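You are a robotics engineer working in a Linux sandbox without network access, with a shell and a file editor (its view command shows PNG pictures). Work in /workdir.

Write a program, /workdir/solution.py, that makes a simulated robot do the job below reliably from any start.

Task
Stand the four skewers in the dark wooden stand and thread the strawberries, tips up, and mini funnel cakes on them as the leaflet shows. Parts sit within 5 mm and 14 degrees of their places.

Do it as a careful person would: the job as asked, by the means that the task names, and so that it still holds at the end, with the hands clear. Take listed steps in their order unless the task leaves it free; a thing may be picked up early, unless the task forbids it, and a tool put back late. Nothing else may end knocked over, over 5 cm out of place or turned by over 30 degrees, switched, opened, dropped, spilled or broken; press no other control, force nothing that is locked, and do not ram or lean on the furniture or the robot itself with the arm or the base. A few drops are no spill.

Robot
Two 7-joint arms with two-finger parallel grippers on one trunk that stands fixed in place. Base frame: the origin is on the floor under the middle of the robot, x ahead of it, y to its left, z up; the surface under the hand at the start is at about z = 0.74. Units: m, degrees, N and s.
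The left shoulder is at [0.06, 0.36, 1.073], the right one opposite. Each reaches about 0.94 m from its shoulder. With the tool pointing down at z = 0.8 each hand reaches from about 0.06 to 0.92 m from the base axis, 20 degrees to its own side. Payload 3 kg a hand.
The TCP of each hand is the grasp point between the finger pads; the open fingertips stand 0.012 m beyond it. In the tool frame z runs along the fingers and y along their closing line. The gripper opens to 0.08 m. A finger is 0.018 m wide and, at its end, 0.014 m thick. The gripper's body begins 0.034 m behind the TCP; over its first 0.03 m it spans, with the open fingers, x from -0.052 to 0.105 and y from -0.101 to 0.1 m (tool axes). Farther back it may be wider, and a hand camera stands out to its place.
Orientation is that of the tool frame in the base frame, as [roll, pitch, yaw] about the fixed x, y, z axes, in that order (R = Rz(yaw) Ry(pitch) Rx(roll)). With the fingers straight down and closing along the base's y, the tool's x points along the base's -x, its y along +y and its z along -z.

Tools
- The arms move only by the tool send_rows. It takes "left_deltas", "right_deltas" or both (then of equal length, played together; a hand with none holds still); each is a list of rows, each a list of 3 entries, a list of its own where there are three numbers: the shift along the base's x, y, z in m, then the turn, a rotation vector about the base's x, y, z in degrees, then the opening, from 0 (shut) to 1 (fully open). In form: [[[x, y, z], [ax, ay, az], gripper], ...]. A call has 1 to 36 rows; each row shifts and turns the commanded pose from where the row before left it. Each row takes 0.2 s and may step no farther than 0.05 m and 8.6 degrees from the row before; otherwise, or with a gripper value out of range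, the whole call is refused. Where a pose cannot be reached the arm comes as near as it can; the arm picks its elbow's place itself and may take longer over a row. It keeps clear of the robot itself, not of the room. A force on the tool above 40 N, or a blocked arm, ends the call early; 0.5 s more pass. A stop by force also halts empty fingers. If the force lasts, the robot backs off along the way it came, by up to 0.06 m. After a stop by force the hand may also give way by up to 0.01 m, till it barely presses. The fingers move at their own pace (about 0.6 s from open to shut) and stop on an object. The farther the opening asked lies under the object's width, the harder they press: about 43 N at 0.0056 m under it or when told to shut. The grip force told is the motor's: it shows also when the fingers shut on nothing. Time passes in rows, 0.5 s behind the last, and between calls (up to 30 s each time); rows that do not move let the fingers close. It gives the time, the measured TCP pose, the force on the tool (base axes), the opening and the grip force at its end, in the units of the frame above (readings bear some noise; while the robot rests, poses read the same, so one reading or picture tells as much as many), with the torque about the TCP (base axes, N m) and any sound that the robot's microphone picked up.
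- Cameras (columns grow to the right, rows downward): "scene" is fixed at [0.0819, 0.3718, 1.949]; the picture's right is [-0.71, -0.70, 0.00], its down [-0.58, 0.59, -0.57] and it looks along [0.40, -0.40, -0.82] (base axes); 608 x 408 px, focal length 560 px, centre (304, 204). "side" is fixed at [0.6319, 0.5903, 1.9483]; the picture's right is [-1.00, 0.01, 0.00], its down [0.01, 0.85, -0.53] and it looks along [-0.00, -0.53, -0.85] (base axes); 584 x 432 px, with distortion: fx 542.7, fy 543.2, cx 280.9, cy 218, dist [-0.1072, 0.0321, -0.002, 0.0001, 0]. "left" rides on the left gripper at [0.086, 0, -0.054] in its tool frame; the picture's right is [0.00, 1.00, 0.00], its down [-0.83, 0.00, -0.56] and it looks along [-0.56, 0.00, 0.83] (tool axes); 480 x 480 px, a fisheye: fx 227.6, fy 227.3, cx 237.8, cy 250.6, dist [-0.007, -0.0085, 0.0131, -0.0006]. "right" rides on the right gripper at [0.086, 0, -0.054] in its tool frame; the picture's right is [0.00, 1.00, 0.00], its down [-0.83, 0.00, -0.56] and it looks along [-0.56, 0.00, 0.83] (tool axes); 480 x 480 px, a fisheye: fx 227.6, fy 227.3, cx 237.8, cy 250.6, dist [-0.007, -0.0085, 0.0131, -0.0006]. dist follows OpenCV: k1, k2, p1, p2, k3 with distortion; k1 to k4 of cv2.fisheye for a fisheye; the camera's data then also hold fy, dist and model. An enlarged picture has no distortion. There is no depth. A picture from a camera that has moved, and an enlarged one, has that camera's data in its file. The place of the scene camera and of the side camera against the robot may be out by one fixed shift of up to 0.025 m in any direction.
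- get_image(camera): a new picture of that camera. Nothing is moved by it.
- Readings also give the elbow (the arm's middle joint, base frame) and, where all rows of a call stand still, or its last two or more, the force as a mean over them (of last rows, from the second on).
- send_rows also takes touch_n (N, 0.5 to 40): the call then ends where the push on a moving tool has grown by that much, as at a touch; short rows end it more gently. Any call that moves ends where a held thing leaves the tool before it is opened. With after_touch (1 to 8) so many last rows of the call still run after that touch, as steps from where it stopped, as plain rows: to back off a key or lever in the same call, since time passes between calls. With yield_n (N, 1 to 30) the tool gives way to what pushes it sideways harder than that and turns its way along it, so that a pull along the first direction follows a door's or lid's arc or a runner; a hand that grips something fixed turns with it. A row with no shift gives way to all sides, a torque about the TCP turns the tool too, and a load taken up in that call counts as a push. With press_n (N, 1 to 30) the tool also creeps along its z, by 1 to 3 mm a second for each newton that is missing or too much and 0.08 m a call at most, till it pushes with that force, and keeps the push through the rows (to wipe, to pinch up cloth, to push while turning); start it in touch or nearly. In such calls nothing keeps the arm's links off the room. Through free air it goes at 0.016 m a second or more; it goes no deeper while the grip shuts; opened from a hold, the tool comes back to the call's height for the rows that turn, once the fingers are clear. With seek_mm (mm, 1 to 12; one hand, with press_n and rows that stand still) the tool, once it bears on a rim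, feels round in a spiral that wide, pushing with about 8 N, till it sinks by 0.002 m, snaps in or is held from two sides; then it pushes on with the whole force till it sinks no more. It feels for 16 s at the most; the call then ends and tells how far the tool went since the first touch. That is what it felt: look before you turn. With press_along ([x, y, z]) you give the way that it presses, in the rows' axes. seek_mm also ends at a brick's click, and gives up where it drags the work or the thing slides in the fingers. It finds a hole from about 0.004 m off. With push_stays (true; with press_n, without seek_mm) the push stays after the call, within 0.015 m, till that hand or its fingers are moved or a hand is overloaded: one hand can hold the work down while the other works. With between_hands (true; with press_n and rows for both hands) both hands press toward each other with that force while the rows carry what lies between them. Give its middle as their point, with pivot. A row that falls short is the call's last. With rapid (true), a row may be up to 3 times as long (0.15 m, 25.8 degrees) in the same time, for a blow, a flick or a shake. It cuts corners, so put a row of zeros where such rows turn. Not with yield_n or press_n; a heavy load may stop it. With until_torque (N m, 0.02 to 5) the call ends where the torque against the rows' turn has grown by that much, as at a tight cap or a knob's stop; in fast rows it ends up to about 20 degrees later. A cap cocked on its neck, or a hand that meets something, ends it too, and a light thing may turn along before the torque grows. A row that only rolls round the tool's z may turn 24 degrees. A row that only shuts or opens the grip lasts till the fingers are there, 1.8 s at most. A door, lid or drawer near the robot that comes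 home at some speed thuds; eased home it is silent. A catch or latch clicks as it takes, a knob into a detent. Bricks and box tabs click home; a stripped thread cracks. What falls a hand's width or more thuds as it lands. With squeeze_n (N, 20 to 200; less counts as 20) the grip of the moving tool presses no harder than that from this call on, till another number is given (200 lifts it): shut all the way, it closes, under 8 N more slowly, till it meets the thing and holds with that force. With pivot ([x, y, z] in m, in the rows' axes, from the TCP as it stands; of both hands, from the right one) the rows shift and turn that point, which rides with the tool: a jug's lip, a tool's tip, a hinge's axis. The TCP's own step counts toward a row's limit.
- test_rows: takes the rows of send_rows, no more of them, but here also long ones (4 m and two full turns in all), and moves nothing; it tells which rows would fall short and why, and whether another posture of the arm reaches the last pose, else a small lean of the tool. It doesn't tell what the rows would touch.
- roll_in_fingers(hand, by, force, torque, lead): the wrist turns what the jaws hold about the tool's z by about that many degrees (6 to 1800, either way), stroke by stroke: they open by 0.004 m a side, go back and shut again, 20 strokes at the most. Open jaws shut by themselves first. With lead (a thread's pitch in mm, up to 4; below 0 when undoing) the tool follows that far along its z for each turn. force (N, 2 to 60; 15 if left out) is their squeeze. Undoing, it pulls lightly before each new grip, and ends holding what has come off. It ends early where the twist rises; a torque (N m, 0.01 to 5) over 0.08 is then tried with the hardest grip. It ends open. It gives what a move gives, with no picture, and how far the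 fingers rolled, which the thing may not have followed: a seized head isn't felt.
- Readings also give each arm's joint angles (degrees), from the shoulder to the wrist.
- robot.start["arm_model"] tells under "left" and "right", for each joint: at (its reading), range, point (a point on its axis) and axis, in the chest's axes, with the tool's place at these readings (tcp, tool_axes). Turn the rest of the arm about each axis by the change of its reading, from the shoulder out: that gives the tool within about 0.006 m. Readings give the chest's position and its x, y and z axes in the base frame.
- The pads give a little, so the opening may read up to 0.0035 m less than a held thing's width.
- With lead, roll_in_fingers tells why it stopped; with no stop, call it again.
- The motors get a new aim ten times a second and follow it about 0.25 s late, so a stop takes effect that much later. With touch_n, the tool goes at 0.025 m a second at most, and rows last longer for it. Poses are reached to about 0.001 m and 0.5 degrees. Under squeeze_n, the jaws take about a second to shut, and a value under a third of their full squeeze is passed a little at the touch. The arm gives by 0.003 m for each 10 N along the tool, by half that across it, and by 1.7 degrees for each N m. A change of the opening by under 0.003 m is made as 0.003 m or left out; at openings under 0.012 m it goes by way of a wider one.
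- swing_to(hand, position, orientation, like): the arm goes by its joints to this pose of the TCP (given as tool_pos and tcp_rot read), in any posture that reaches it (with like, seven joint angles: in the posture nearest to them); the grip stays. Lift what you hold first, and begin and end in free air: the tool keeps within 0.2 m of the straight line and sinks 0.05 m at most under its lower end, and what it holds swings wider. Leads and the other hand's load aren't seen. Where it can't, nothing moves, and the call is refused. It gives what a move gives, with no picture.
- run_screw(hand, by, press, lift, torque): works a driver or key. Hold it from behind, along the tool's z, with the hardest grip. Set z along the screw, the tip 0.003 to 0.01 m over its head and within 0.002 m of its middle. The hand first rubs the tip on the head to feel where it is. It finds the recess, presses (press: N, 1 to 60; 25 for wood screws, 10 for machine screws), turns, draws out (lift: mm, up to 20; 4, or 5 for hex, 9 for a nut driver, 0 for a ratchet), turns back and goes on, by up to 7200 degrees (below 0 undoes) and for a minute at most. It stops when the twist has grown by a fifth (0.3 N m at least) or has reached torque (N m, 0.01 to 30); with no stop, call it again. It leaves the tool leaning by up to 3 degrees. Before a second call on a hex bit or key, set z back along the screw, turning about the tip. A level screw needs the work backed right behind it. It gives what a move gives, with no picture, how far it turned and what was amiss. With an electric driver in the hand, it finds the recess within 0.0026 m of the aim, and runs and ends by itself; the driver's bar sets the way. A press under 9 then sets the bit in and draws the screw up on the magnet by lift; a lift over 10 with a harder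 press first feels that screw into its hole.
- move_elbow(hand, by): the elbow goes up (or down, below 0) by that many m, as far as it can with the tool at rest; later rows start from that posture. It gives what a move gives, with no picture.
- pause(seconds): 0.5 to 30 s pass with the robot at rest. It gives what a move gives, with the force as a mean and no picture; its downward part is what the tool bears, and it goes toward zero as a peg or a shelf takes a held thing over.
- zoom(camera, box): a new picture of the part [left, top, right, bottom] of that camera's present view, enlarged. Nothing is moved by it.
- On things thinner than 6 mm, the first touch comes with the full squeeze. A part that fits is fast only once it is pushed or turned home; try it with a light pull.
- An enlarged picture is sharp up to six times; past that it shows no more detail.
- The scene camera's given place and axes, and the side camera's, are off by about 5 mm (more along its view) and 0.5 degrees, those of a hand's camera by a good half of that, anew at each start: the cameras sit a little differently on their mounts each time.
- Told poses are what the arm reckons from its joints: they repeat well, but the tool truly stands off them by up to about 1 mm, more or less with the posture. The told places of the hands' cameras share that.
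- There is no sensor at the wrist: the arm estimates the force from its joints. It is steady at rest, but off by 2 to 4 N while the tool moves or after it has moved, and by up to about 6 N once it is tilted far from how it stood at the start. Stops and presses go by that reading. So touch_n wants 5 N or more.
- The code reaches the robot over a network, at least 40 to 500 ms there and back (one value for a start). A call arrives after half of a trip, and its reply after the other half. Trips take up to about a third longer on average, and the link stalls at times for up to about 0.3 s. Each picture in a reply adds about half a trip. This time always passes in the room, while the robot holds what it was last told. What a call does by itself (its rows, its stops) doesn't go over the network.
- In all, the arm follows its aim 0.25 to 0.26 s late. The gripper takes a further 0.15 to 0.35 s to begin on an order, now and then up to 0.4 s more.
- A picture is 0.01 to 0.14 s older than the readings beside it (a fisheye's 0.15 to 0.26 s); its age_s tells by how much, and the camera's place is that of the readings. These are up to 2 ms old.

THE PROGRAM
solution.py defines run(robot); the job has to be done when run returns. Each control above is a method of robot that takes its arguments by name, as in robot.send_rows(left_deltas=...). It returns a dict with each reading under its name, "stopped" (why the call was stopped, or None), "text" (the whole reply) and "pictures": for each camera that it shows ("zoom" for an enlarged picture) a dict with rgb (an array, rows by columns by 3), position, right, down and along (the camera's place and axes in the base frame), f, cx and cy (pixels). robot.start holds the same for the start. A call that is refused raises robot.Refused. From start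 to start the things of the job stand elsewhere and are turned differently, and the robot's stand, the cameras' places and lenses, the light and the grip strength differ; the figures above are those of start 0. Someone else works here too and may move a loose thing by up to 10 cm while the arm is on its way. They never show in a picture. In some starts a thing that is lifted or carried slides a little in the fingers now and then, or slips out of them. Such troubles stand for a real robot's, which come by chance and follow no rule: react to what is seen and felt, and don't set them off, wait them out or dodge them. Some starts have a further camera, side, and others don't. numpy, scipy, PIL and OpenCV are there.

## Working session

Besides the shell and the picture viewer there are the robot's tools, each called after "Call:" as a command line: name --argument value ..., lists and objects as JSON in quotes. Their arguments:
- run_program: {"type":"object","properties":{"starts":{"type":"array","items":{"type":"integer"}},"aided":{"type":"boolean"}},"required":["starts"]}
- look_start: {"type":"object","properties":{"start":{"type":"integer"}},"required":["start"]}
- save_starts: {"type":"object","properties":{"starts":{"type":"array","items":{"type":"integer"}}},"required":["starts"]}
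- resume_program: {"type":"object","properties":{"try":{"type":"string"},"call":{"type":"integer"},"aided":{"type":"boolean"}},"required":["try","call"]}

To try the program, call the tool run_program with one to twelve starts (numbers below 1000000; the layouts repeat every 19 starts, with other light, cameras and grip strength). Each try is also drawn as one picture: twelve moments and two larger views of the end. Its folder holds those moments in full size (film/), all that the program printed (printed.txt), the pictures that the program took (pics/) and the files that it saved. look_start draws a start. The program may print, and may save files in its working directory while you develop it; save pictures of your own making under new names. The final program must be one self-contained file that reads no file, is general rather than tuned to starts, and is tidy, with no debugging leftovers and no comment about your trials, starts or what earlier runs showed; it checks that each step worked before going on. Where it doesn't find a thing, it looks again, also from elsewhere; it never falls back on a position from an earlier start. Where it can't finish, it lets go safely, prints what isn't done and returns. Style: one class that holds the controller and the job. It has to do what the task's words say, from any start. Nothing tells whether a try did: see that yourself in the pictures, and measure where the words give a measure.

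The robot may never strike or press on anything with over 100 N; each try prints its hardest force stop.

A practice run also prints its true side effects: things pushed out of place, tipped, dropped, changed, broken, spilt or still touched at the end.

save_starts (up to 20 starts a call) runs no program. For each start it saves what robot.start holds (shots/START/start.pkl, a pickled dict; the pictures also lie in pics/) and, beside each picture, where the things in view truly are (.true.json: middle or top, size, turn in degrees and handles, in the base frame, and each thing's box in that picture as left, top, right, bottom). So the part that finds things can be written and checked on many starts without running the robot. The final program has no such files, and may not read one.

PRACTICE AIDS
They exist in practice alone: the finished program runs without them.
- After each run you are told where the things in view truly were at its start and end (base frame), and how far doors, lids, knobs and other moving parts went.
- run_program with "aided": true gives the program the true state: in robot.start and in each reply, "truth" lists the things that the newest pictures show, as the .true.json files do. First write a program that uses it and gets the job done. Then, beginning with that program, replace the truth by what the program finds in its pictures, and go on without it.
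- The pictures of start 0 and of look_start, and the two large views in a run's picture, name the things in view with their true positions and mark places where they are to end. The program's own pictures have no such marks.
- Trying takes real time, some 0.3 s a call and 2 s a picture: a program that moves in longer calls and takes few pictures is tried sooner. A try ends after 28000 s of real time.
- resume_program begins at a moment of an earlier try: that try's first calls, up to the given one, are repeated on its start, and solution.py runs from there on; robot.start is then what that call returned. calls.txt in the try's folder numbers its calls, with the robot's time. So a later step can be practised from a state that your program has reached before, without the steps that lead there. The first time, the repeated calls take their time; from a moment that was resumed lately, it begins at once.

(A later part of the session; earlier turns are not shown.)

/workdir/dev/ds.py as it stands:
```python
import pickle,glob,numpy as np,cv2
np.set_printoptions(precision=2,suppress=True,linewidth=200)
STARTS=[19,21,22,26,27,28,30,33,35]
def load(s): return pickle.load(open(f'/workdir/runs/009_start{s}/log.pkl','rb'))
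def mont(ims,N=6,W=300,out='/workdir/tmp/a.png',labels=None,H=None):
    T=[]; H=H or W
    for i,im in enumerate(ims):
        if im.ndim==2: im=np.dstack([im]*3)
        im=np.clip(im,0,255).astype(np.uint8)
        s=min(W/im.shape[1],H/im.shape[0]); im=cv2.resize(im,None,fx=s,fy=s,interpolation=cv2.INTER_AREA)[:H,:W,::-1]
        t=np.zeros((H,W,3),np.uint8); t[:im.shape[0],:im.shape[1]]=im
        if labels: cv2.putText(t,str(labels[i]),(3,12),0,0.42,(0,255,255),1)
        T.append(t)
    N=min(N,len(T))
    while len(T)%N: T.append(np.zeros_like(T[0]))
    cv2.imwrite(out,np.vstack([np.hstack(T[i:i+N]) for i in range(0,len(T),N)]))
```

```bash
cd /workdir && cat src/c_job.py
```

```text
class Trouble(Exception):
    """A step did not work."""


class SkewerJob:
    """Drives both arms and does the job."""

    def __init__(self, robot):
        self.robot, self.reading = robot, robot.start
        self.hands = []
        for name, (shoulder, easy_roll, rest, survey) in ARMS.items():
            hand = Record(name=name, shoulder=np.array(shoulder), easy_roll=easy_roll, rest=np.array(rest),
                          survey=survey, width=FULL_WIDTH, held=None, offset=np.zeros(3), white=np.zeros(2),
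                          calibrated=False)
            hand.aim = self.pose(hand)
            hand.lens = robot.start["pictures"].get(name) or robot.get_image(camera=name)["pictures"][name]
            hand.shift = hand.lens["position"] - hand.aim[0] - hand.aim[1] @ MOUNT_AT
            self.hands.append(hand)
        self.board = self.holes = self.ground = None
        self.loose, self.holders = [], []
        self.stacks = [[] for _ in range(4)]

    # ----- Moving -----

    def pose(self, hand):
        axes = Rotation.from_euler("xyz", self.reading[hand.name + "_tcp_rot"], degrees=True).as_matrix()
        return np.array(self.reading[hand.name + "_tool_pos"]), axes

    def rows(self, hand, poses):
        return [[(b[0] - a[0]).tolist(), Rotation.from_matrix(b[1] @ a[1].T).as_rotvec(degrees=True).tolist(),
                 hand.width / FULL_WIDTH] for a, b in zip([hand.aim] + poses, poses)]

    def move(self, hand, waypoints, step=0.04, **options):
        """Go through the waypoints. Returns whether a touch that was asked for ended the move."""
        poses = [hand.aim]
        for waypoint in waypoints:
            poses += between(hand, poses[-1], waypoint, step)
        poses = poses[1:] + poses[-1:]
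        for first in range(0, len(poses), 36):
            some = poses[first:first + 36]
            self.reading = self.robot.send_rows(**{hand.name + "_deltas": self.rows(hand, some)}, **options)
            place, axes = self.pose(hand)
            stopped = self.reading["stopped"]
            if stopped or np.linalg.norm(place - some[-1][0]) > 0.005 or angle(axes[:, 0], some[-1][1][:, 0]) > 3:
                hand.aim = place, axes
                if stopped and "touch_n" in options and "as much as was asked" in stopped:
                    return True
                raise Trouble(f"the {hand.name} arm stopped: {stopped or 'it fell short'}")
            hand.aim = some[-1]
        return False

    def shift(self, hand, by, step=0.02, **options):
        return self.move(hand, [(hand.aim[0] + by, hand.aim[1])], step, **options)

    def set_width(self, hand, *widths, **options):
        """Give the fingers these openings in turn; returns the grip force."""
        rows = [[[0, 0, 0], [0, 0, 0], width / FULL_WIDTH] for width in widths]
        self.reading = self.robot.send_rows(**{hand.name + "_deltas": rows}, **options)
        hand.width = widths[-1]
        if self.reading["stopped"]:
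            hand.aim = self.pose(hand)
        return self.reading[hand.name + "_grip_force"]

    def route(self, hand, goal):
        """Waypoints to a pose: up, across above everything on the way, and down."""
        points = shell(max(hand.width, self.reading[hand.name + "_grip_width"]))[0]
        if hand.held:
            points = np.vstack([points] + bodies(hand.held))
        level = max(hand.aim[0][2], goal[0][2])
        if self.ground is not None:
            heights = cv2.dilate(self.heights(fenced=False), disc(0.016 / CELL))
            for place, axes in between(hand, hand.aim, goal, 0.02):
                world = points @ axes.T + [place[0], place[1], 0]
                level = max(level, (heights[cells(world)] - world[:, 2]).max() + 0.018)
        ends = [(np.r_[place[:2], level], axes) for place, axes in (hand.aim, goal)]
        return [end for end, pose in zip(ends, (hand.aim, goal)) if level - pose[0][2] > 0.001] + [goal]

    def travel(self, hand, place, axes=DOWN):
        """Take a hand to a pose, the other hand going to its rest first."""
        for other in self.hands:
            if other is not hand and np.linalg.norm(other.aim[0] - other.rest) > 0.01:
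                self.move(other, self.route(other, (other.rest, DOWN)))
        self.move(hand, self.route(hand, (place, axes)), 0.03 if hand.held else 0.045)

    # ----- Looking -----

    def picture(self, hand, points):
        """An enlarged picture of the hand's camera that takes in these points."""
        place, axes = self.pose(hand)
        d = ((np.asarray(points) - place) @ axes - MOUNT_AT - hand.offset) @ MOUNT_AXES
        pixels = unit(d[:, :2]) * np.arctan2(np.hypot(d[:, 0], d[:, 1]), d[:, 2])[:, None] * hand.lens["f"]
        pixels += [hand.lens["cx"], hand.lens["cy"]]
        size = int(np.clip(np.ptp(pixels, axis=0).max(), 80, 340))
        left, top = np.clip((pixels.min(0) + pixels.max(0) - size) / 2, 0, 480 - size).astype(int).tolist()
        return self.robot.zoom(camera=hand.name, box=[left, top, left + size, top + size])["pictures"]["zoom"]

    def view(self, hand, picture):
        return make_view(picture, hand.shift, hand.offset, hand.white, self.reading[hand.name + "_grip_width"])

    def look(self, hand, spots, radius):
        """A view of all that lies within the radius of the spots."""
        ball = np.vstack([np.eye(3), -np.eye(3)]) * radius
        return self.view(hand, self.picture(hand, np.vstack([spot + ball for spot in spots])))

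    def survey(self, ahead=0.54):
        """Look over the whole work place with both hands; on the way each finds out how its camera sits."""
        views = []
        for hand in self.hands:
            pictures, pads = [], []
            self.set_width(hand, FULL_WIDTH, FULL_WIDTH)
            for y in hand.survey:
                self.travel(hand, np.array([ahead, y, 1.04]))
                pictures.append(self.picture(hand, [[ahead - 0.18, y, BOARD], [ahead + 0.45, y, BOARD]]))
                if not hand.calibrated:
                    place, axes = self.pose(hand)
                    pads.append(self.picture(hand, place + np.array([[0, -0.066, 0], [0, 0.066, 0]]) @ axes.T))
            if not hand.calibrated:
                offset = camera_offset([self.view(hand, p) for p in pads])
                if offset is None:
                    raise Trouble(f"the {hand.name} camera doesn't see the finger pads clearly")
                tints = np.vstack([self.view(hand, p).image[::4, ::4, 1:].reshape(-1, 2) for p in pictures])
                hand.white = np.median(tints[tints[:, 1] < np.median(tints[:, 1])], axis=0)
                hand.offset, hand.calibrated = offset, True
            views += [self.view(hand, p) for p in pictures]
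        if self.holes is None:
            self.board = find_board(views)
            self.holes = self.board and find_holes(views, self.board)
            if self.holes is None:
                raise Trouble("the board with the stand was not found")
        self.take_stock(views)

    def spot(self, kind, views):
        """Rough places of the loose parts of a kind, the likeliest first."""
        depth = (GRID - self.board.middle) @ self.board.axes[:, 0]
        score = likeness(kind, views) * (depth < self.board.half[0] + 0.02)
        for hole, stack in zip(self.holes, self.stacks):
            if stack:
                hidden = np.full(score.shape, 1, np.uint8)
                for view in views:
                    sight = hole + UP * 0.1 - view.at
                    ends = np.array([hole, view.at + sight * (BOARD + 0.01 - view.at[2]) / sight[2]])
                    if abs(view.at[1] - hole[1]) < 0.16:
                        cv2.line(hidden, *np.transpose(cells(ends)[::-1]).tolist(), 0, 16)
                score *= hidden
        found = []
        for place, _ in peaks(score, 0.4 if kind == "skewer" else 0.27, 0.032):
            on_board = outside(self.board, place) < 0
            found.append(part(kind, np.r_[place, BOARD if on_board else TABLE]))
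        return found

    def take_stock(self, views):
        """Enter the loose parts and the fixed obstacles that the views show."""
        self.loose = []
        for kind, total in (("berry", 6), ("cake", 6), ("skewer", 4)):
            wanted = total - sum(thing.kind == kind for stack in self.stacks for thing in stack)
            found = [f for f in self.spot(kind, views)
                     if all(np.linalg.norm(f.at[:2] - t.at[:2]) > 0.03 for t in self.loose)]
            self.loose += found[:wanted]
        if not self.holders:
            self.holders = [thing.at for thing in self.loose if thing.kind == "skewer"]
        ground = np.where(outside(self.board, GRID) < 0, BOARD, TABLE)
        row = unit(self.holes[0] - self.holes[3])[:2]
        stand = Record(middle=self.holes.mean(0)[:2], half=[0.042, 0.152], axes=np.array([[row[1], -row[0]], row]).T)
        ground[outside(stand, GRID) < 0] = STAND
        for holder in self.holders:
            ground[np.linalg.norm(GRID - holder[:2], axis=2) < 0.013] = HOLDER
        top = overhead(views, BOARD)
        cloth = (top[..., 1] > 0.25) & (top[..., 2] < 0.3) & (outside(self.board, GRID) > 0.02)
        depth, aside = np.moveaxis((GRID - self.board.middle) @ self.board.axes, 2, 0)
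        behind = depth - self.board.half[0]
        for thing in self.loose:
            cloth &= np.linalg.norm(GRID - thing.at[:2], axis=2) > 0.027
        cloth = cv2.morphologyEx(np.uint8(cloth & (behind < 0)), cv2.MORPH_OPEN, disc(1))
        inside = cv2.distanceTransform(cv2.morphologyEx(cloth, cv2.MORPH_CLOSE, disc(8)), cv2.DIST_L2, 3) * CELL
        ground = np.where(inside > 0, TABLE + np.minimum(0.015 + 1.2 * inside, 0.06), ground)
        leaflet = (behind > 0.005) & (np.abs((GRID - stand.middle) @ row) < 0.21)
        self.fence = np.where(leaflet, TABLE + 0.02 + 4 * behind, 0) + 2.0 * (
            (behind > 0.1) | (np.abs(aside) > self.board.half[1] + 0.22))
        self.ground = ground.astype(np.float32)

    def heights(self, without=(), fenced=True):
        """The height of everything on the work place, seen from above."""
        heights = np.maximum(self.ground, self.fence, dtype=np.float32) if fenced else self.ground.copy()
        for thing in self.loose + sum(self.stacks, []):
            if not any(thing is other for other in without):
                raise_to(heights, thing)
        return heights

    def widened(self, without=()):
        heights = self.heights(without)
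        return [cv2.dilate(heights, disc(margin / CELL)) for margin in MARGINS]

    def viewpoints(self, hand, spot):
        """Three free places from which a hand sees a spot from well apart."""
        level = 0.97 if spot[2] > 0.8 else 0.93
        places = spot * [1, 1, 0] + np.array([[x, y, level] for x in np.arange(-0.12, 0.05, 0.02)
                                              for y in np.arange(-0.14, 0.15, 0.02)])
        costs = room_costs(self.widened(), places, np.array([DOWN] * len(places)), FULL_WIDTH)
        costs[spare_reach(hand, places) < 0.015] = np.inf
        sight = (spot - places) @ DOWN
        costs += 1.0 * (np.abs(sight[:, 0]) > 0.6 * sight[:, 2])
        if not np.isfinite(costs).any():
            return []
        chosen = [places[np.argmin(costs + 30 * np.linalg.norm(places[:, :2] - spot[:2] - wanted, axis=1))]
                  for wanted in ([-0.03, 0.11], [0.03, 0], [-0.03, -0.11])]
        return chosen if abs(hand.aim[0][1] - chosen[0][1]) < abs(hand.aim[0][1] - chosen[2][1]) else chosen[::-1]

    def measure(self, thing):
        """Find a loose part's pose from three close views."""
        centre = middle(thing)
        hand = max(self.hands, key=lambda h: min(spare_reach(h, np.r_[centre[:2], 0.93]), 0.04)
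                   + 0.001 * (h.name == "right") + 0.002 * (np.linalg.norm(h.aim[0] - h.rest) > 0.01))
        views = []
        hand.width = FULL_WIDTH
        for place in self.viewpoints(hand, centre):
            self.travel(hand, place)
            views.append(self.look(hand, [thing.at, along(thing, LENGTH[thing.kind])], 0.04))
        near = [f for f in self.spot(thing.kind, views) if np.linalg.norm(f.at[:2] - centre[:2]) < 0.025]
        if not near:
            raise Trouble(f"the {thing.kind} is not where it was seen")
        found = self.best_fit(near[0], views)
        if found.match < 0.4:
            raise Trouble(f"the {thing.kind}'s outline is not clear")
        vars(thing).update(vars(found))
        return views

    def best_fit(self, rough, views):
        """Fit a part to the views whichever way it leans; one that sits flat is set exactly upright."""
        kind, half = rough.kind, LENGTH[rough.kind] / 2
        if kind == "skewer":
            return fit(rough, views, (3, 2, 1.5, 1), shift=[3, 3, 1], lean=0.5, girth=0.001, pivot=FOOT)
        axes = [UP] + [turn([0, 0, heading]) @ turn([0, tilt, 0]) @ UP for heading in range(0, 360, 45)
                       for tilt in ((30, 105) if kind == "berry" else (20,))]
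        centre = np.r_[rough.at[:2], (BOARD + rough.at[2]) / 2 + half]
        found = max((fit(part(kind, centre - half * a, a), views, (7, 5, 3, 2)) for a in axes), key=lambda f: f.match)
        found = fit(found, views, (2, 1.5, 1.5))
        centre = middle(found)
        inside = -outside(self.board, centre)
        level = BOARD if inside > -0.004 else TABLE
        if angle(found.axis, UP) < 11 and abs(centre[2] - half - level) < 0.0025:
            flat = part(kind, np.r_[centre[:2], level], UP, found.girth)
            return fit(flat, views, (2, 1.5), shift=[5, 5, 0.02], lean=0.02)
        return found

    def see_held(self, hand, also=(), **freedom):
        """A view of the held part, and its pose in the tool frame as fitted there."""
        held = out_of_tool(hand.held, *self.pose(hand))
        view = self.look(hand, [along(held, FOOT * (held.kind == "skewer")), along(held, LENGTH[held.kind]), *also],
                         0.032 if held.kind != "skewer" else 0.018)
        guess = out_of_tool(hand.held, view.tcp, view.tool)
        found = fit(guess, [view], (4, 3, 2, 1.5, 1), pivot=-hand.held.at @ hand.held.axis, **freedom)
        held = into_tool(found, view.tcp, view.tool)
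        held.match = found.match
        return view, held

    # ----- Planning -----

    def grasps(self, hand, thing, widened):
        """The free ways for a hand to take a part, cheapest first."""
        heading = np.degrees(np.arctan2(thing.axis[1], thing.axis[0]))
        upright, lying, options = turn(lean_to(UP, thing.axis)), angle(thing.axis, UP) > 50, []
        for pitch in range(-120, 121, 5) if lying else range(-30, 31, 10):
            for spin in range(0, 360, 180 if lying else 10):
                axes = upright @ tool_axes(heading + spin, pitch)
                for k, height in enumerate(GRASP_HEIGHTS[thing.kind]):
                    if thing.kind == "skewer" and k and abs(pitch) < 45 or thing.kind != "skewer" and k and lying:
                        continue
                    place = along(thing, height)
                    cost = arm_cost(hand, place, axes) + 0.03 * abs(pitch) + 0.7 * k + 2 * abs(axes[2, 1])
                    options.append(Record(hand=hand, place=place, axes=axes, cost=cost, slanted=True,
                                          key=(pitch, height), held=into_tool(thing, place, axes)))
        return ranked(options, widened, OPEN_WIDTH[thing.kind])

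    def seat(self, held, index):
        """Where a held part's lower end is when it is let go at a hole of the stand."""
        if held.kind == "skewer":
            return self.holes[index] - FOOT * UP
        tip = along(self.stacks[index][0], LENGTH["skewer"])
        return tip - UP * (0.028 - held.at @ held.axis)

    def seatings(self, hand, held, index, widened):
        """The free ways to bring a held part to its place in the stand, cheapest first."""
        options = []
        for yaw in range(0, 360, 10):
            axes = tool_axes(yaw, pitch_of(held))
            place = self.seat(held, index) - axes @ held.at
            cost = arm_cost(hand, place, axes, 70 if held.kind == "skewer" else 33)
            options.append(Record(place=place, axes=axes, cost=cost, slanted=False))
        return ranked(options, widened, OPEN_WIDTH[held.kind])

    def free_spots(self, hand, index, without=()):
        """Roomy level spots that this hand reaches, and also a hand that reaches the given hole."""
        heights = self.heights(without)
        places = np.dstack([GRID, heights])

        def distance(free):
            return cv2.distanceTransform(np.uint8(free), cv2.DIST_L2, 3) * CELL

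        level = distance(np.abs(heights - BOARD) < MM) + distance(np.abs(heights - TABLE) < MM)
        room = np.minimum(distance(heights < BOARD + MM), distance(heights < STAND + 0.005) - 0.05)
        second = max(self.hands, key=lambda h: spare_reach(h, self.holes[index] + 0.2 * UP))
        spare = np.minimum(*(spare_reach(h, places) for h in (hand, second)))
        score = np.minimum(room, 0.07) + np.minimum(spare, 0.05) - 0.03 * (heights < BOARD - MM)
        score *= (level > 0.028) & (room > 0.025) & (spare > 0.025) & (outside(self.board, GRID) < 0.06)
        return [(places[cells(place)], 30 * (0.12 - value)) for place, value in peaks(score, 0.005, 0.04)[:8]]

    def settings(self, hand, held, spots, widened, attitude=None):
        """The free ways to set a held part down, upright or else in the given pitch of the tool, cheapest first."""
        upright = pitch_of(held)
        pitches = [p for p in (upright, *range(-50, 51, 5)) if p * upright >= 0 and 0 <= abs(upright) - abs(p) <= 31]
        options = []
        for pitch in pitches if attitude is None else [attitude]:
            for yaw in range(0, 360, 15):
                axes = tool_axes(yaw, pitch)
                thing = out_of_tool(held, np.zeros(3), axes)
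                lowest = min(solid[:, 2].min() for solid in bodies(thing))
                for spot, cost in spots:
                    place = spot - np.r_[middle(thing)[:2], lowest - 0.0015]
                    if attitude is None:
                        cost += 0.15 * abs(upright - pitch)
                    else:
                        cost += 0.03 * angle(thing.axis * [1, 1, 0], (hand.shoulder - spot) * [1, 1, 0])
                    options.append(Record(place=place, axes=axes, cost=cost + arm_cost(hand, place, axes),
                                          slanted=True))
        return ranked(options, widened, OPEN_WIDTH[held.kind])

    def plan(self, thing, index):
        """The best grasp of a part and where it goes: into the stand, upright to a free spot, or lying to one."""
        widened = self.widened([thing])
        at_hole = self.widened([thing, *self.stacks[index]])
        best = {}
        for hand in self.hands:
            for grasp in self.grasps(hand, thing, widened):
                best.setdefault((hand.name, grasp.key), grasp)
        grasps = sorted(best.values(), key=lambda g: g.cost)
        for goal in ("stand", "upright", "lying")[:1 if thing.kind == "skewer" else 3]:
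            plans = []
            spots = {h.name: self.free_spots(h, index, [thing]) for h in self.hands if goal != "stand"}
            for grasp in grasps:
                if plans and grasp.cost > plans[0].grasp.cost + 2:
                    break
                hand = grasp.hand
                if goal == "stand":
                    ends = self.seatings(hand, grasp.held, index, at_hole)
                else:
                    attitude = np.degrees(np.arctan2(grasp.axes[2, 0], -grasp.axes[2, 2]))
                    ends = self.settings(hand, grasp.held, spots[hand.name], widened,
                                         attitude if goal == "lying" else None)
                plans += [Record(grasp=grasp, goal=goal, end=end) for end in ends[:1]]
            if plans:
                return min(plans, key=lambda p: p.grasp.cost + p.end.cost)
        raise Trouble(f"there is no free way to take the {thing.kind}")

    # ----- Handling -----

    def grip(self, hand, kind):
        """Shut the fingers on a skewer, or close in on soft food until they just bear on it."""
        if kind == "skewer":
            self.set_width(hand, 0.0, 0.0, squeeze_n=200)
            if not 0.0005 < self.reading[hand.name + "_grip_width"] < 0.008:
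                raise Trouble("the fingers did not get the skewer")
            return
        width, step, narrowest = FEEL[kind]
        while width > narrowest:
            force = self.set_width(hand, width + 0.004, width, width, squeeze_n=20)
            if SOFT_GRIP - 0.5 < force < SOFT_GRIP + 0.5:
                force = np.mean([force] + [self.set_width(hand, width) for _ in range(2)])
            if force > SOFT_GRIP:
                return
            width = min(width, self.reading[hand.name + "_grip_width"] + 0.0001) - step
        raise Trouble(f"the fingers did not find the {kind}")

    def pick(self, thing, grasp):
        """Take a part, with a last look just above it."""
        hand, kind = grasp.hand, thing.kind
        back = -grasp.axes[:, 2] * 0.04
        hand.width = OPEN_WIDTH[kind] if kind != "skewer" else 0.05
        self.travel(hand, grasp.place + back, grasp.axes)
        view = self.look(hand, [thing.at, along(thing, LENGTH[kind])], 0.035)
        seen = fit(thing, [view], (4, 3, 2, 1.5, 1), shift=[3, 3, 0.1], lean=0.3, girth=0.01)
        if seen.match < 0.35 or np.linalg.norm(seen.at - thing.at) > 0.004:
            raise Trouble(f"the {kind} has moved")
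        place = along(seen, grasp.key[1])
        lag = hand.aim[0] - view.tcp
        hand.width = OPEN_WIDTH[kind]
        self.move(hand, [(place + lag + back, grasp.axes)])
        if self.move(hand, [(place + lag, grasp.axes)], 0.004, touch_n=6):
            raise Trouble(f"the hand touched something on its way to the {kind}")
        self.grip(hand, kind)
        self.loose = [other for other in self.loose if other is not thing]
        hand.held = into_tool(seen, *self.pose(hand))
        hand.held.at[1] = hand.held.axis[1] = 0
        _, held = self.see_held(hand, shift=[2, 2, 0.3] if kind != "skewer" else 1.0, lean=2, girth=0.01)
        if held.match < 0.3:
            raise Trouble(f"the {kind} is not seen between the fingers")
        hand.held = held
        self.shift(hand, UP * (0.04 if kind == "skewer" else 0.03), 0.01)

    def let_go(self, hand, slanted=False):
        """Open the fingers and draw the hand away."""
        width = OPEN_WIDTH[hand.held.kind] if hand.held else max(hand.width, 0.03)
        self.set_width(hand, width, width, width)
        hand.held = None
        self.shift(hand, -0.03 * hand.aim[1][:, 2] * slanted + UP * (0.02 if slanted else 0.05))

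    def set_down(self, hand, end):
        """Put the held food on a free spot; returns the part as it should lie there."""
        self.travel(hand, end.place + 0.03 * UP, end.axes)
        self.shift(hand, hand.aim[0] - self.pose(hand)[0] - 0.03 * UP, 0.004, touch_n=6)
        thing = out_of_tool(hand.held, *self.pose(hand))
        self.loose.append(thing)
        self.let_go(hand, slanted=True)
        return thing

    def stand_skewer(self, hand, index, end):
        """Put the held skewer's foot into a hole of the stand."""
        self.travel(hand, end.place + UP * (FOOT + 0.02), end.axes)
        view, held = self.see_held(hand, [self.holes[index]], shift=3, lean=3, girth=0.001)
        hole = fit(part("hole", self.holes[index]), [view], (5, 3, 2, 1, 1), shift=[5, 5, 0.02], lean=0.02, girth=0.1)
        if held.match < 0.3 or hole.match < 0.3:
            raise Trouble("the skewer and its hole are not seen clearly")
        hand.held = held
        skewer = out_of_tool(held, view.tcp, view.tool)
        above = hand.aim[0] + hole.at + 0.004 * UP - skewer.at
        for miss in np.array([(0, 0), (1, 0), (-1, 0), (0, 1), (0, -1), (1, 1), (-1, -1), (1, -1), (-1, 1)]) * 0.0017:
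            self.move(hand, [(above + np.r_[miss, 0], hand.aim[1])], 0.01)
            start = self.pose(hand)[0][2]
            self.shift(hand, -UP * (FOOT + 0.007), 0.003, touch_n=6)
            if start - self.pose(hand)[0][2] > FOOT - 0.002:
                break
            self.shift(hand, UP * (above[2] - hand.aim[0][2]), 0.01)
        else:
            raise Trouble("the skewer did not go into its hole")
        self.holes[index] = hole.at + np.r_[miss, 0]
        self.stacks[index].append(part("skewer", self.holes[index] - FOOT * UP))
        self.let_go(hand)

    def thread(self, hand, index, end):
        """Lower the held food over a skewer's tip and let it slide home."""
        skewer, kind = self.stacks[index][0], hand.held.kind
        tip = along(skewer, LENGTH["skewer"])
        self.travel(hand, end.place + UP * (tip[2] + 0.042 - self.seat(hand.held, index)[2]), end.axes)
        view, held = self.see_held(hand, [tip], shift=2, lean=3, girth=0.001)
        if held.match < 0.3:
            raise Trouble(f"the {kind} is not seen between the fingers")
        hand.held = held
        piece = out_of_tool(held, view.tcp, view.tool)
        hide(view.free, view, bodies(piece)[0], 6)
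        seen = fit(skewer, [view], (4, 3, 2, 1, 1), shift=[2, 2, 0.1], lean=0.05, girth=0.001,
                   shape=[[(100, 3)] + SHAPE["skewer"][0][1:]])
        if seen.match > 0.3:
            tip = along(seen, LENGTH["skewer"])
        self.shift(hand, tip + 0.004 * UP - along(piece, 0.004), 0.01)
        self.shift(hand, UP * (end.place[2] - self.pose(hand)[0][2]), 0.003, touch_n=6)
        self.see_held(hand, shift=2, lean=3, girth=0.001)
        below = self.stacks[index][-1]
        base = along(below, COLLAR_TOP if below is skewer else LENGTH[below.kind])
        self.stacks[index].append(part(kind, base, UP, held.girth))
        self.let_go(hand)

    def choose(self, kind, index):
        """The loose part of a kind that suits this hole best."""
        things = [thing for thing in self.loose if thing.kind == kind]
        if not things:
            raise Trouble(f"no loose {kind} was found")
        over = self.holes[index] + 0.2 * UP

        def cost(thing):
            able = [spare_reach(hand, middle(thing)) > 0.015 for hand in self.hands]
            direct = any(can and spare_reach(hand, over) > 0.015 for hand, can in zip(self.hands, able))
            return np.linalg.norm(thing.at - over) - direct + 0.5 * able[0] * direct
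        return min(things, key=cost)

    def bring(self, kind, index):
        """Get a part of this kind to a hole of the stand, by way of free spots where one grasp won't do."""
        thing = self.choose(kind, index)
        for _ in range(5):
            self.measure(thing)
            plan = self.plan(thing, index)
            hand = plan.grasp.hand
            self.pick(thing, plan.grasp)
            if plan.goal == "stand":
                return (self.stand_skewer if kind == "skewer" else self.thread)(hand, index, plan.end)
            thing = self.set_down(hand, plan.end)
        raise Trouble(f"the {kind} could not be made ready")

    def recover(self):
        for hand in self.hands:
            if hand.aim[0][2] < 0.95:
                self.let_go(hand)
        self.survey()

    def run(self):
        self.survey()
        for kinds in (("skewer",) * 4,) + LAYERS:
            for index, kind in enumerate(kinds):
                for _ in range(2):
                    try:
                        self.bring(kind, index)
                        break
                    except Trouble as trouble:
                        print(f"{kind} for skewer {index + 1}: {trouble}")
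                        self.recover()
                else:
                    return
        for hand in self.hands:
            self.travel(hand, hand.rest)


def run(robot):
    SkewerJob(robot).run()
```

```bash
cd /workdir && cat dev/hook.py dev/hx.py dev/t5.py; ls dev runs
```

```text
# ===== development logging =====
import time as _time, pickle as _pickle, traceback as _tb, builtins as _b
np.set_printoptions(precision=1,suppress=True,linewidth=200)
_LOG=open('log.txt','w'); _S=Record(job=None,n=0,keep=[],tag='',truth=None,t0=_time.time())
def L(*a): _b.print('%6.1f'%(_S.job.reading['t'] if _S.job else 0),*a,file=_LOG,flush=True)
def print(*a): L('PRINT',*a); _b.print('%.0f'%_S.job.reading['t'],*[str(x)[:150] for x in a])
def _d(t):
    if t is None: return 'None'
    return f"{t.kind}{t.at*1000} ax{np.degrees(t.axis)} g{t.girth:.3f} m{t.match:.2f}"
def _true(t):
    T=[x for x in _S.truth or [] if t.kind in x['name']]
    if not T: return ''
    x=min(T,key=lambda x:np.linalg.norm(x['centre']-middle(t))); return f" err{(middle(t)-x['centre'])*1000} tilt {x['tilt']}"
class _Robot:
    def __init__(s,r): s.r=r; s.start=r.start; s.Refused=r.Refused
    def __getattr__(s,n):
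        f=getattr(s.r,n)
        def g(**k):
            o=f(**k)
            if o.get('truth'): _S.truth=o['truth']
            x=[l for l in o['text'].split('\n') if l and not l.startswith(('t:','left_','right_','chest','right joints','left joints','stopped'))] if n!='zoom' else []
            if o.get('stopped') or x: L('   !',n,o.get('stopped'),x)
            return o
        return g
_mv=make_view
def make_view(picture,*a):
    v=_mv(picture,*a); _S.n+=1; v.id=_S.n
    _S.keep.append(dict(id=v.id,tag=_S.tag,args=[np.array(x) for x in a],truth=_S.truth,pic={k:(cv2.imencode('.jpg',x,[1,95,cv2.IMWRITE_JPEG_SAMPLING_FACTOR,cv2.IMWRITE_JPEG_SAMPLING_FACTOR_444])[1] if k=='rgb' else x) for k,x in picture.items()},fits=[]))
    v.rec=_S.keep[-1]; return v
_fit=fit
def fit(guess,views,*a,**k):
    r=_fit(guess,views,*a,**k)
    if not (a and a[0][0]==7):
        for v in views: v.rec['fits'].append((dict(vars(guess)),dict(vars(r)),a,k,[w.id for w in views]))
        L('    fit',[v.id for v in views],_d(r),'moved',(middle(r)-middle(guess))*1000,_true(r))
    return r
def _wrap(name,after=None,before=None):
    f=getattr(SkewerJob,name)
    def g(s,*a,**k):
        old=_S.tag
        if before: _S.tag=name; L(name,before(s,*a,**k))
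        r=f(s,*a,**k); _S.tag=old
        if after: L('  '+name,after(s,r,*a,**k))
        return r
    setattr(SkewerJob,name,g)
def _p(h,o): l,y,_=lean_and_yaw(h,o.place,o.axes); return f"{o.place*1000} yaw {y:.0f} lean {l[:2]} c{o.cost:.1f}"
_wrap('survey',lambda s,r,*a:f"{[(t.kind[0],*np.round(t.at[:2]*1000).astype(int).tolist()) for t in s.loose]} holes {s.holes.mean(0)*1000} {[h.offset*1000 for h in s.hands]}",lambda s,*a:'')
_wrap('bring',None,lambda s,*a:f"========== {a} real {_time.time()-_S.t0:.0f}")
_wrap('measure',None,lambda s,t:_d(t))
_wrap('plan',lambda s,r,*a:f"{r.grasp.hand.name} {r.grasp.key} {_p(r.grasp.hand,r.grasp)} -> {r.goal} {_p(r.grasp.hand,r.end)}")
_wrap('see_held',lambda s,r,h,*a,**k:f"{_d(r[1])} d{(middle(r[1])-middle(h.held))*1000} gf {s.reading[h.name+'_grip_force']} w {s.reading[h.name+'_grip_width']}")
for _n in ('pick','set_down','stand_skewer','thread','let_go','recover'): _wrap(_n,None,lambda s,*a,**k:'')
_sw=SkewerJob.set_width; _W=[]
def _set_width(s,h,*w,**k):
    r=_sw(s,h,*w,**k); _W.append('%.1f/%.1f:%.1f'%(w[-1]*1000,s.reading[h.name+'_grip_width']*1000,r)); return r
SkewerJob.set_width=_set_width
_wrap('grip',lambda s,r,*a:f"{len(_W)} "+' '.join(_W[-9:]),lambda s,h,k:(_W.clear(),s.pose(h)[0]*1000,s.reading[h.name+'_force'])[1:])
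_mvv=SkewerJob.move
def _move(s,h,wp,*a,**k):
    try: return _mvv(s,h,wp,*a,**k)
    except Trouble as e:
        L('MOVEFAIL',h.name,wp[-1][0]*1000,lean_and_yaw(h,*wp[-1]),'at',h.aim[0]*1000,lean_and_yaw(h,*h.aim),s.reading[h.name+'_joint angles'] if h.name+'_joint angles' in s.reading else '',s.reading[h.name+'_force'],s.reading['text'][-700:].replace('\n',' ; ')); raise
SkewerJob.move=_move
def run(robot):
    try:
        _S.job=SkewerJob(_Robot(robot)); _S.job.run()
    except BaseException: L(_tb.format_exc()); _b.print(_tb.format_exc()[-500:])
    L('end real',_time.time()-_S.t0)
    _pickle.dump(_S.keep,open('views.pkl','wb'))
import sys; sys.path.insert(0,'/workdir/dev')
from ds import *
import time
for _f in sorted(glob.glob('/workdir/src/[ab]_*.py')): exec(compile(open(_f).read(),_f,'exec'))
CAL=pickle.load(open('/workdir/tmp/cal.pkl','rb'))
class DS:
    def __init__(d,s):
        d.L=load(s); d.s=s; d.c={}
        for h in ('right','left'):
            mk=lambda p,w=0:make_view(p,np.zeros(3),np.zeros(3),w,0.08)
            ps=[p for p in d.L if p['name'].startswith('sur_'+h)]; V=[mk(p) for p in ps]
            c=np.vstack([v.image[::4,::4,1:].reshape(-1,2) for v in V]); w=np.median(c[c[:,1]<np.median(c[:,1])],0)
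            sh=np.mean([v.tcp-p['tool'][h][0] for v,p in zip(V,ps)],0)
            off=camera_offset([mk(p) for p in d.L if p['name'].startswith('fin_'+h)])
            d.c[h]=(sh,off,w)
        d.T=d.L[0]['all']
    def view(d,p): v=make_view(p,*d.c[p['hand']],p['width'][p['hand']]); v.hand=p['hand']; return v
    def views(d,pre): return [d.view(p) for p in d.L if p['name'].startswith(pre)]
def draw(v,things,shape=None):
    im=(255*(v.rgb/255.)**0.8).astype(np.uint8); im[v.free==0]//=2
    for t in things:
        for P in bodies(t,shape):
            cv2.polylines(im,[(cv2.convexHull(project(v,P).astype(np.float32))*16).astype(np.int32)],True,(0,255,255),1,cv2.LINE_AA,4)
    return im[::-1,::-1]
# offline planner test with true poses
from hx import *
exec(compile(open('/workdir/src/c_job.py').read(),'c_job','exec'))
for s in map(int,sys.argv[1:]):
    d=DS(s); V=d.views('sur_'); st=pickle.load(open('/workdir/shots/0/start.pkl','rb'))
    j=SkewerJob(Record(start=st)); j.board=find_board(V); j.holes=find_holes(V,j.board); j.take_stock(V)
    for k,t in enumerate(d.T):
        kind=[n for n in LENGTH if n in t['name']][0]
        th=min((x for x in j.loose if x.kind==kind),key=lambda x:np.linalg.norm(x.at[:2]-t['centre'][:2]))
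        if kind!='skewer': vars(th).update(vars(j.best_fit(th,d.views(f"{t['name'][-4:]}{k}_"))))
    for kinds in (("skewer",)*4,)+LAYERS:
        for i,kind in enumerate(kinds):
            th=j.choose(kind,i)
            for n in range(4):
                t0=time.time(); p=j.plan(th,i); h=p.grasp.hand
                f=lambda o:'yaw %4.0f tilt %2.0f c%.1f'%(lean_and_yaw(h,o.place,o.axes)[1],angle(o.axes[:,2],-UP),o.cost)
                if p.grasp.cost+p.end.cost>2.5 or p.goal!='stand': print(s,kind,i,th.at,'%3.0f'%angle(th.axis,UP),h.name,p.grasp.key,f(p.grasp),p.goal,p.end.place,f(p.end),'%.1fs'%(time.time()-t0))
                if p.goal=='stand': break
                q=out_of_tool(p.grasp.held,p.end.place,p.end.axes)
                if p.goal=='upright': q=part(kind,np.r_[middle(q)[:2],j.ground[cells(middle(q))]])
                vars(th).update(vars(q))
            j.loose=[x for x in j.loose if x is not th]; b=j.stacks[i]
            j.stacks[i].append(part(kind,j.holes[i]-FOOT*UP if not b else along(b[-1],COLLAR_TOP if len(b)==1 else LENGTH[b[-1].kind])))
dev:
ba1.py
ba2.py
base.py
ds.py
e2.py
e3.py
e4.py
e5.py
e6.py
e7.py
e8.py
e9.py
exp.py
fitlib.py
hook.py
hx.py
mont.py
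pad1.py
sv1.py
t1.py
t2.py
t3.py
t4.py
t5.py
x1.py

runs:
002_start0
003_start0
004_start0
005_start0
006_start0
007_start0
008_start3
008_start6
009_start19
009_start21
009_start22
009_start26
009_start27
009_start28
009_start30
009_start33
009_start35
010_start0
010_start2
010_start3
010_start8
011_start3
011_start8
012_start3
013_start0
013_start3
013_start8
014_start0
014_start2
014_start3
014_start8
```

```bash
cd /workdir && cat dev/x1.py dev/exp.py dev/ds.py; ls runs/010_start3 runs/014*; head -c 3000 runs/010_start0/log.txt
```

```text
class _Done(Exception): pass
def _grip(s,hand,kind):
    W=lambda:s.reading[hand.name+'_grip_width']
    top={'berry':0.0385,'cake':0.054}[kind]; out=[]
    s.set_width(hand,top+0.004,top+0.004,squeeze_n=20)
    for i in range(9):
        w=W()-0.004; F=[s.set_width(hand,w,w)]; ws=[W()]
        if F[0]>8: out.append('%.1f KICK %.1f %.1f'%(w*1000,W()*1000,F[0])); break
        for _ in range(3): F.append(s.set_width(hand,w)); ws.append(W())
        o='%.1f>%.1f:%s'%(w*1000,W()*1000,','.join('%.1f'%f for f in F))
        if max(F)>8: out.append(o+' KICK'); break
        if np.mean(F)>0.2:
            def z():
                s.look(hand,[hand.aim[0]],0.03); return min((t['centre'] for t in _S.truth if kind in t['name']),key=lambda c:np.linalg.norm(c-hand.aim[0]))[2]
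            z0=z(); s.shift(hand,UP*0.012,0.012); s.robot.pause(seconds=2); o+=' lift %.0f F %.1f'%((z()-z0)*1000,s.reading[hand.name+'_grip_force']); s.shift(hand,-UP*0.012,0.004)
        out.append(o); w=W()+0.003; s.set_width(hand,w,w)
    L('EXP',kind,' | '.join(out)); raise _Done
SkewerJob.grip=_grip
def _run(s):
    s.survey()
    for t in list(s.loose):
        if t.kind=='skewer': continue
        try:
            s.measure(t); w=s.widened([t]); g=min((g for h in s.hands for g in s.grasps(h,t,w)[:1]),key=lambda g:g.cost)
            L('EXP tilt %.0f'%angle(t.axis,UP),g.key); s.pick(t,g)
        except _Done:
            h=g.hand; h.held=t; s.let_go(h,True)
        except Trouble as e: L('EXP',e); s.let_go(g.hand,True)
SkewerJob.run=_run
import sys,glob,re
for kind in ('berry','cake'):
  for f in sorted(glob.glob(f'/workdir/runs/{sys.argv[1]}*/log.txt')):
    last=''
    for l in open(f):
        if 'EXP tilt' in l: last=l.split()[3]
        elif 'EXP '+kind in l: print(kind[0],last,' | '.join(l.strip().split(kind)[1].split(' | ')[-4:]))
        elif kind=='cake' and ('EXP' in l and 'EXP berry' not in l or 'MOVEFAIL' in l): print(l[:900])
import pickle,glob,numpy as np,cv2
np.set_printoptions(precision=2,suppress=True,linewidth=200)
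STARTS=[19,21,22,26,27,28,30,33,35]
def load(s): return pickle.load(open(f'/workdir/runs/009_start{s}/log.pkl','rb'))
def mont(ims,N=6,W=300,out='/workdir/tmp/a.png',labels=None,H=None):
    T=[]; H=H or W
    for i,im in enumerate(ims):
        if im.ndim==2: im=np.dstack([im]*3)
        im=np.clip(im,0,255).astype(np.uint8)
        s=min(W/im.shape[1],H/im.shape[0]); im=cv2.resize(im,None,fx=s,fy=s,interpolation=cv2.INTER_AREA)[:H,:W,::-1]
        t=np.zeros((H,W,3),np.uint8); t[:im.shape[0],:im.shape[1]]=im
        if labels: cv2.putText(t,str(labels[i]),(3,12),0,0.42,(0,255,255),1)
        T.append(t)
    N=min(N,len(T))
    while len(T)%N: T.append(np.zeros_like(T[0]))
    cv2.imwrite(out,np.vstack([np.hstack(T[i:i+N]) for i in range(0,len(T),N)]))
runs/010_start3:
calls.txt
film
film.png
log.txt
pics
printed.txt
solution.py
views.pkl

runs/014_start0:
calls.txt
film
film.png
log.txt
pics
printed.txt
solution.py
views.pkl

runs/014_start2:
calls.txt
film
film.png
log.txt
pics
printed.txt
solution.py
views.pkl

runs/014_start3:
calls.txt
film
film.png
log.txt
pics
printed.txt
solution.py
views.pkl

runs/014_start8:
calls.txt
film
film.png
log.txt
pics
printed.txt
solution.py
views.pkl
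   0.0 survey 
  25.3   survey [('b', 620, 42), ('b', 684, 46), ('b', 640, 246), ('b', 766, 142), ('b', 844, 82), ('b', 536, 20), ('c', 586, -442), ('c', 668, -422), ('c', 514, -330), ('c', 652, -532), ('c', 738, -596), ('c', 834, -494), ('s', 598, -144), ('s', 598, -284), ('s', 598, -214), ('s', 798, -502)] holes [ 738. -178.  786.] [array([-2.1, -1.3,  2.8]), array([ 1.8, -4. , -5. ])]
  25.3 bring ========== ('skewer', 0) real 28
  25.3 measure skewer[ 598. -144.  752.] ax[ 0.   0.  57.3] g1.000 m0.00
  33.8     fit [19, 20, 21] skewer[ 599.9 -145.2  751.9] ax[ 0.1  0.2 57.3] g1.000 m0.58 moved [ 2.   1.  -0.1]  err[ 0.   0.  -0.1] tilt 0
  33.8   plan right (0, 0.108) [ 600.1 -144.8  859.9] yaw 66 lean [-0.2  0.1] c0.0 -> stand [738.  -65.5 870. ] yaw 70 lean [-0.  0.] c0.0
  33.8 pick 
  44.7     fit [22] skewer[ 599.7 -144.1  751.9] ax[ 0.2  0.1 57.3] g0.989 m0.80 moved [-0.1  1.  -0. ]  err[-0.1  1.1 -0.1] tilt 0
  50.0 grip (array([ 600.4, -144.2,  860.2]), [-0.4, -0.9, 2.2])
  51.8   grip 1 0.0/5.9:43.2
  51.8     fit [23] skewer[ 599.9 -144.   751.8] ax[ 0.4 -0.2 57.3] g0.984 m0.73 moved [-0.1  0.5 -0.3]  err[ 0.4  0.8 -0.2] tilt 0
  51.8   see_held skewer[ -0.6   0.9 108.7] ax[  0.2  -0.5 -57.3] g0.984 m0.73 d[-0.4  0.3  0.3] gf 43.2 w 0.0059
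  54.2 stand_skewer 
  56.6     fit [24] skewer[737.5 -65.7 805.2] ax[ 0.2 -0.  57.3] g0.984 m0.79 moved [ 0.3  0.1 -0.2]  err[-0.3  1.3  0.2] tilt 0
  56.6   see_held skewer[ -0.6   0.2 109. ] ax[ -0.1  -0.2 -57.3] g0.984 m0.79 d[-0.2 -0.3  0.2] gf 43.5 w 0.0059
  56.6     fit [24] hole[739.2 -65.3 786. ] ax[ 0.   0.  57.3] g0.953 m0.94 moved [ 1.2  0.2 -0. ] 
  61.5 let_go 
  64.9 bring ========== ('skewer', 1) real 68
  64.9 measure skewer[ 598. -214.  752.] ax[ 0.   0.  57.3] g1.000 m0.00
  72.5     fit [25, 26, 27] skewer[ 599.7 -213.9  751.2] ax[ 0.3 -0.2 57.3] g1.000 m0.65 moved [ 2.  -0.2 -0.8]  err[-0.   0.8 -0.8] tilt 0
  72.5   plan right (0, 0.108) [ 600.2 -214.4  859.2] yaw 86 lean [0.2 0.3] c0.0 -> stand [ 738.  -140.5  870. ] yaw 60 lean [-0.  0.] c0.0
  72.5 pick 
  77.0     fit [28] skewer[ 599.8 -213.6  751.2] ax[ 0.1 -0.2 57.3] g0.991 m0.72 moved [-0.1  0.3 -0. ]  err[-0.1  1.1 -0.8] tilt 0
  81.6 grip (array([ 599.8, -214. ,  858.6]), [0.8, -1.2, 1.5])
  83.2   grip 1 0.0/6.1:42.8
  83.2     fit [29] skewer[ 600.  -213.8  751.5] ax[ 0.1 -0.1 57.3] g0.984 m0.72 moved [0.1 0.3 0.3]  err[ 0.1  1.1 -0.5] tilt 0
  83.2   see_held skewer[  0.1  -0.2 107.2] ax[ -0.2   0.  -57.3] g0.984 m0.72 d[-0.3 -0.1 -0.3] gf 42.8 w 0.0061
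  85.6 stand_skewer 
  88.1     fit [30] skewer[ 737.3 -140.4  807.3] ax[ 0.   0.4 57.3] g0.984 m0.80 moved [-0.1  0.   0.2]  err[ 0.3  1.1 -0.7] tilt 0
  88.1   see_held skewer[  0.5   0.1 107.1] ax[ -0.5  -0.1 -57.3] g0.984 m0.80 d[ 0.1  0.1 -0.2] gf 42.7 w 0.0059
  88.1     fit [30] hole[ 739.1 -141.5  786. ] ax[ 0.   0.  57.3] g0.921 m0.97 moved [ 1.1 -1.  -0. ] 
  93.0 let_go 
  97.1 bring ========== ('skewer', 2) real 106
  97.1 measure skewer[ 598. -284.  
```

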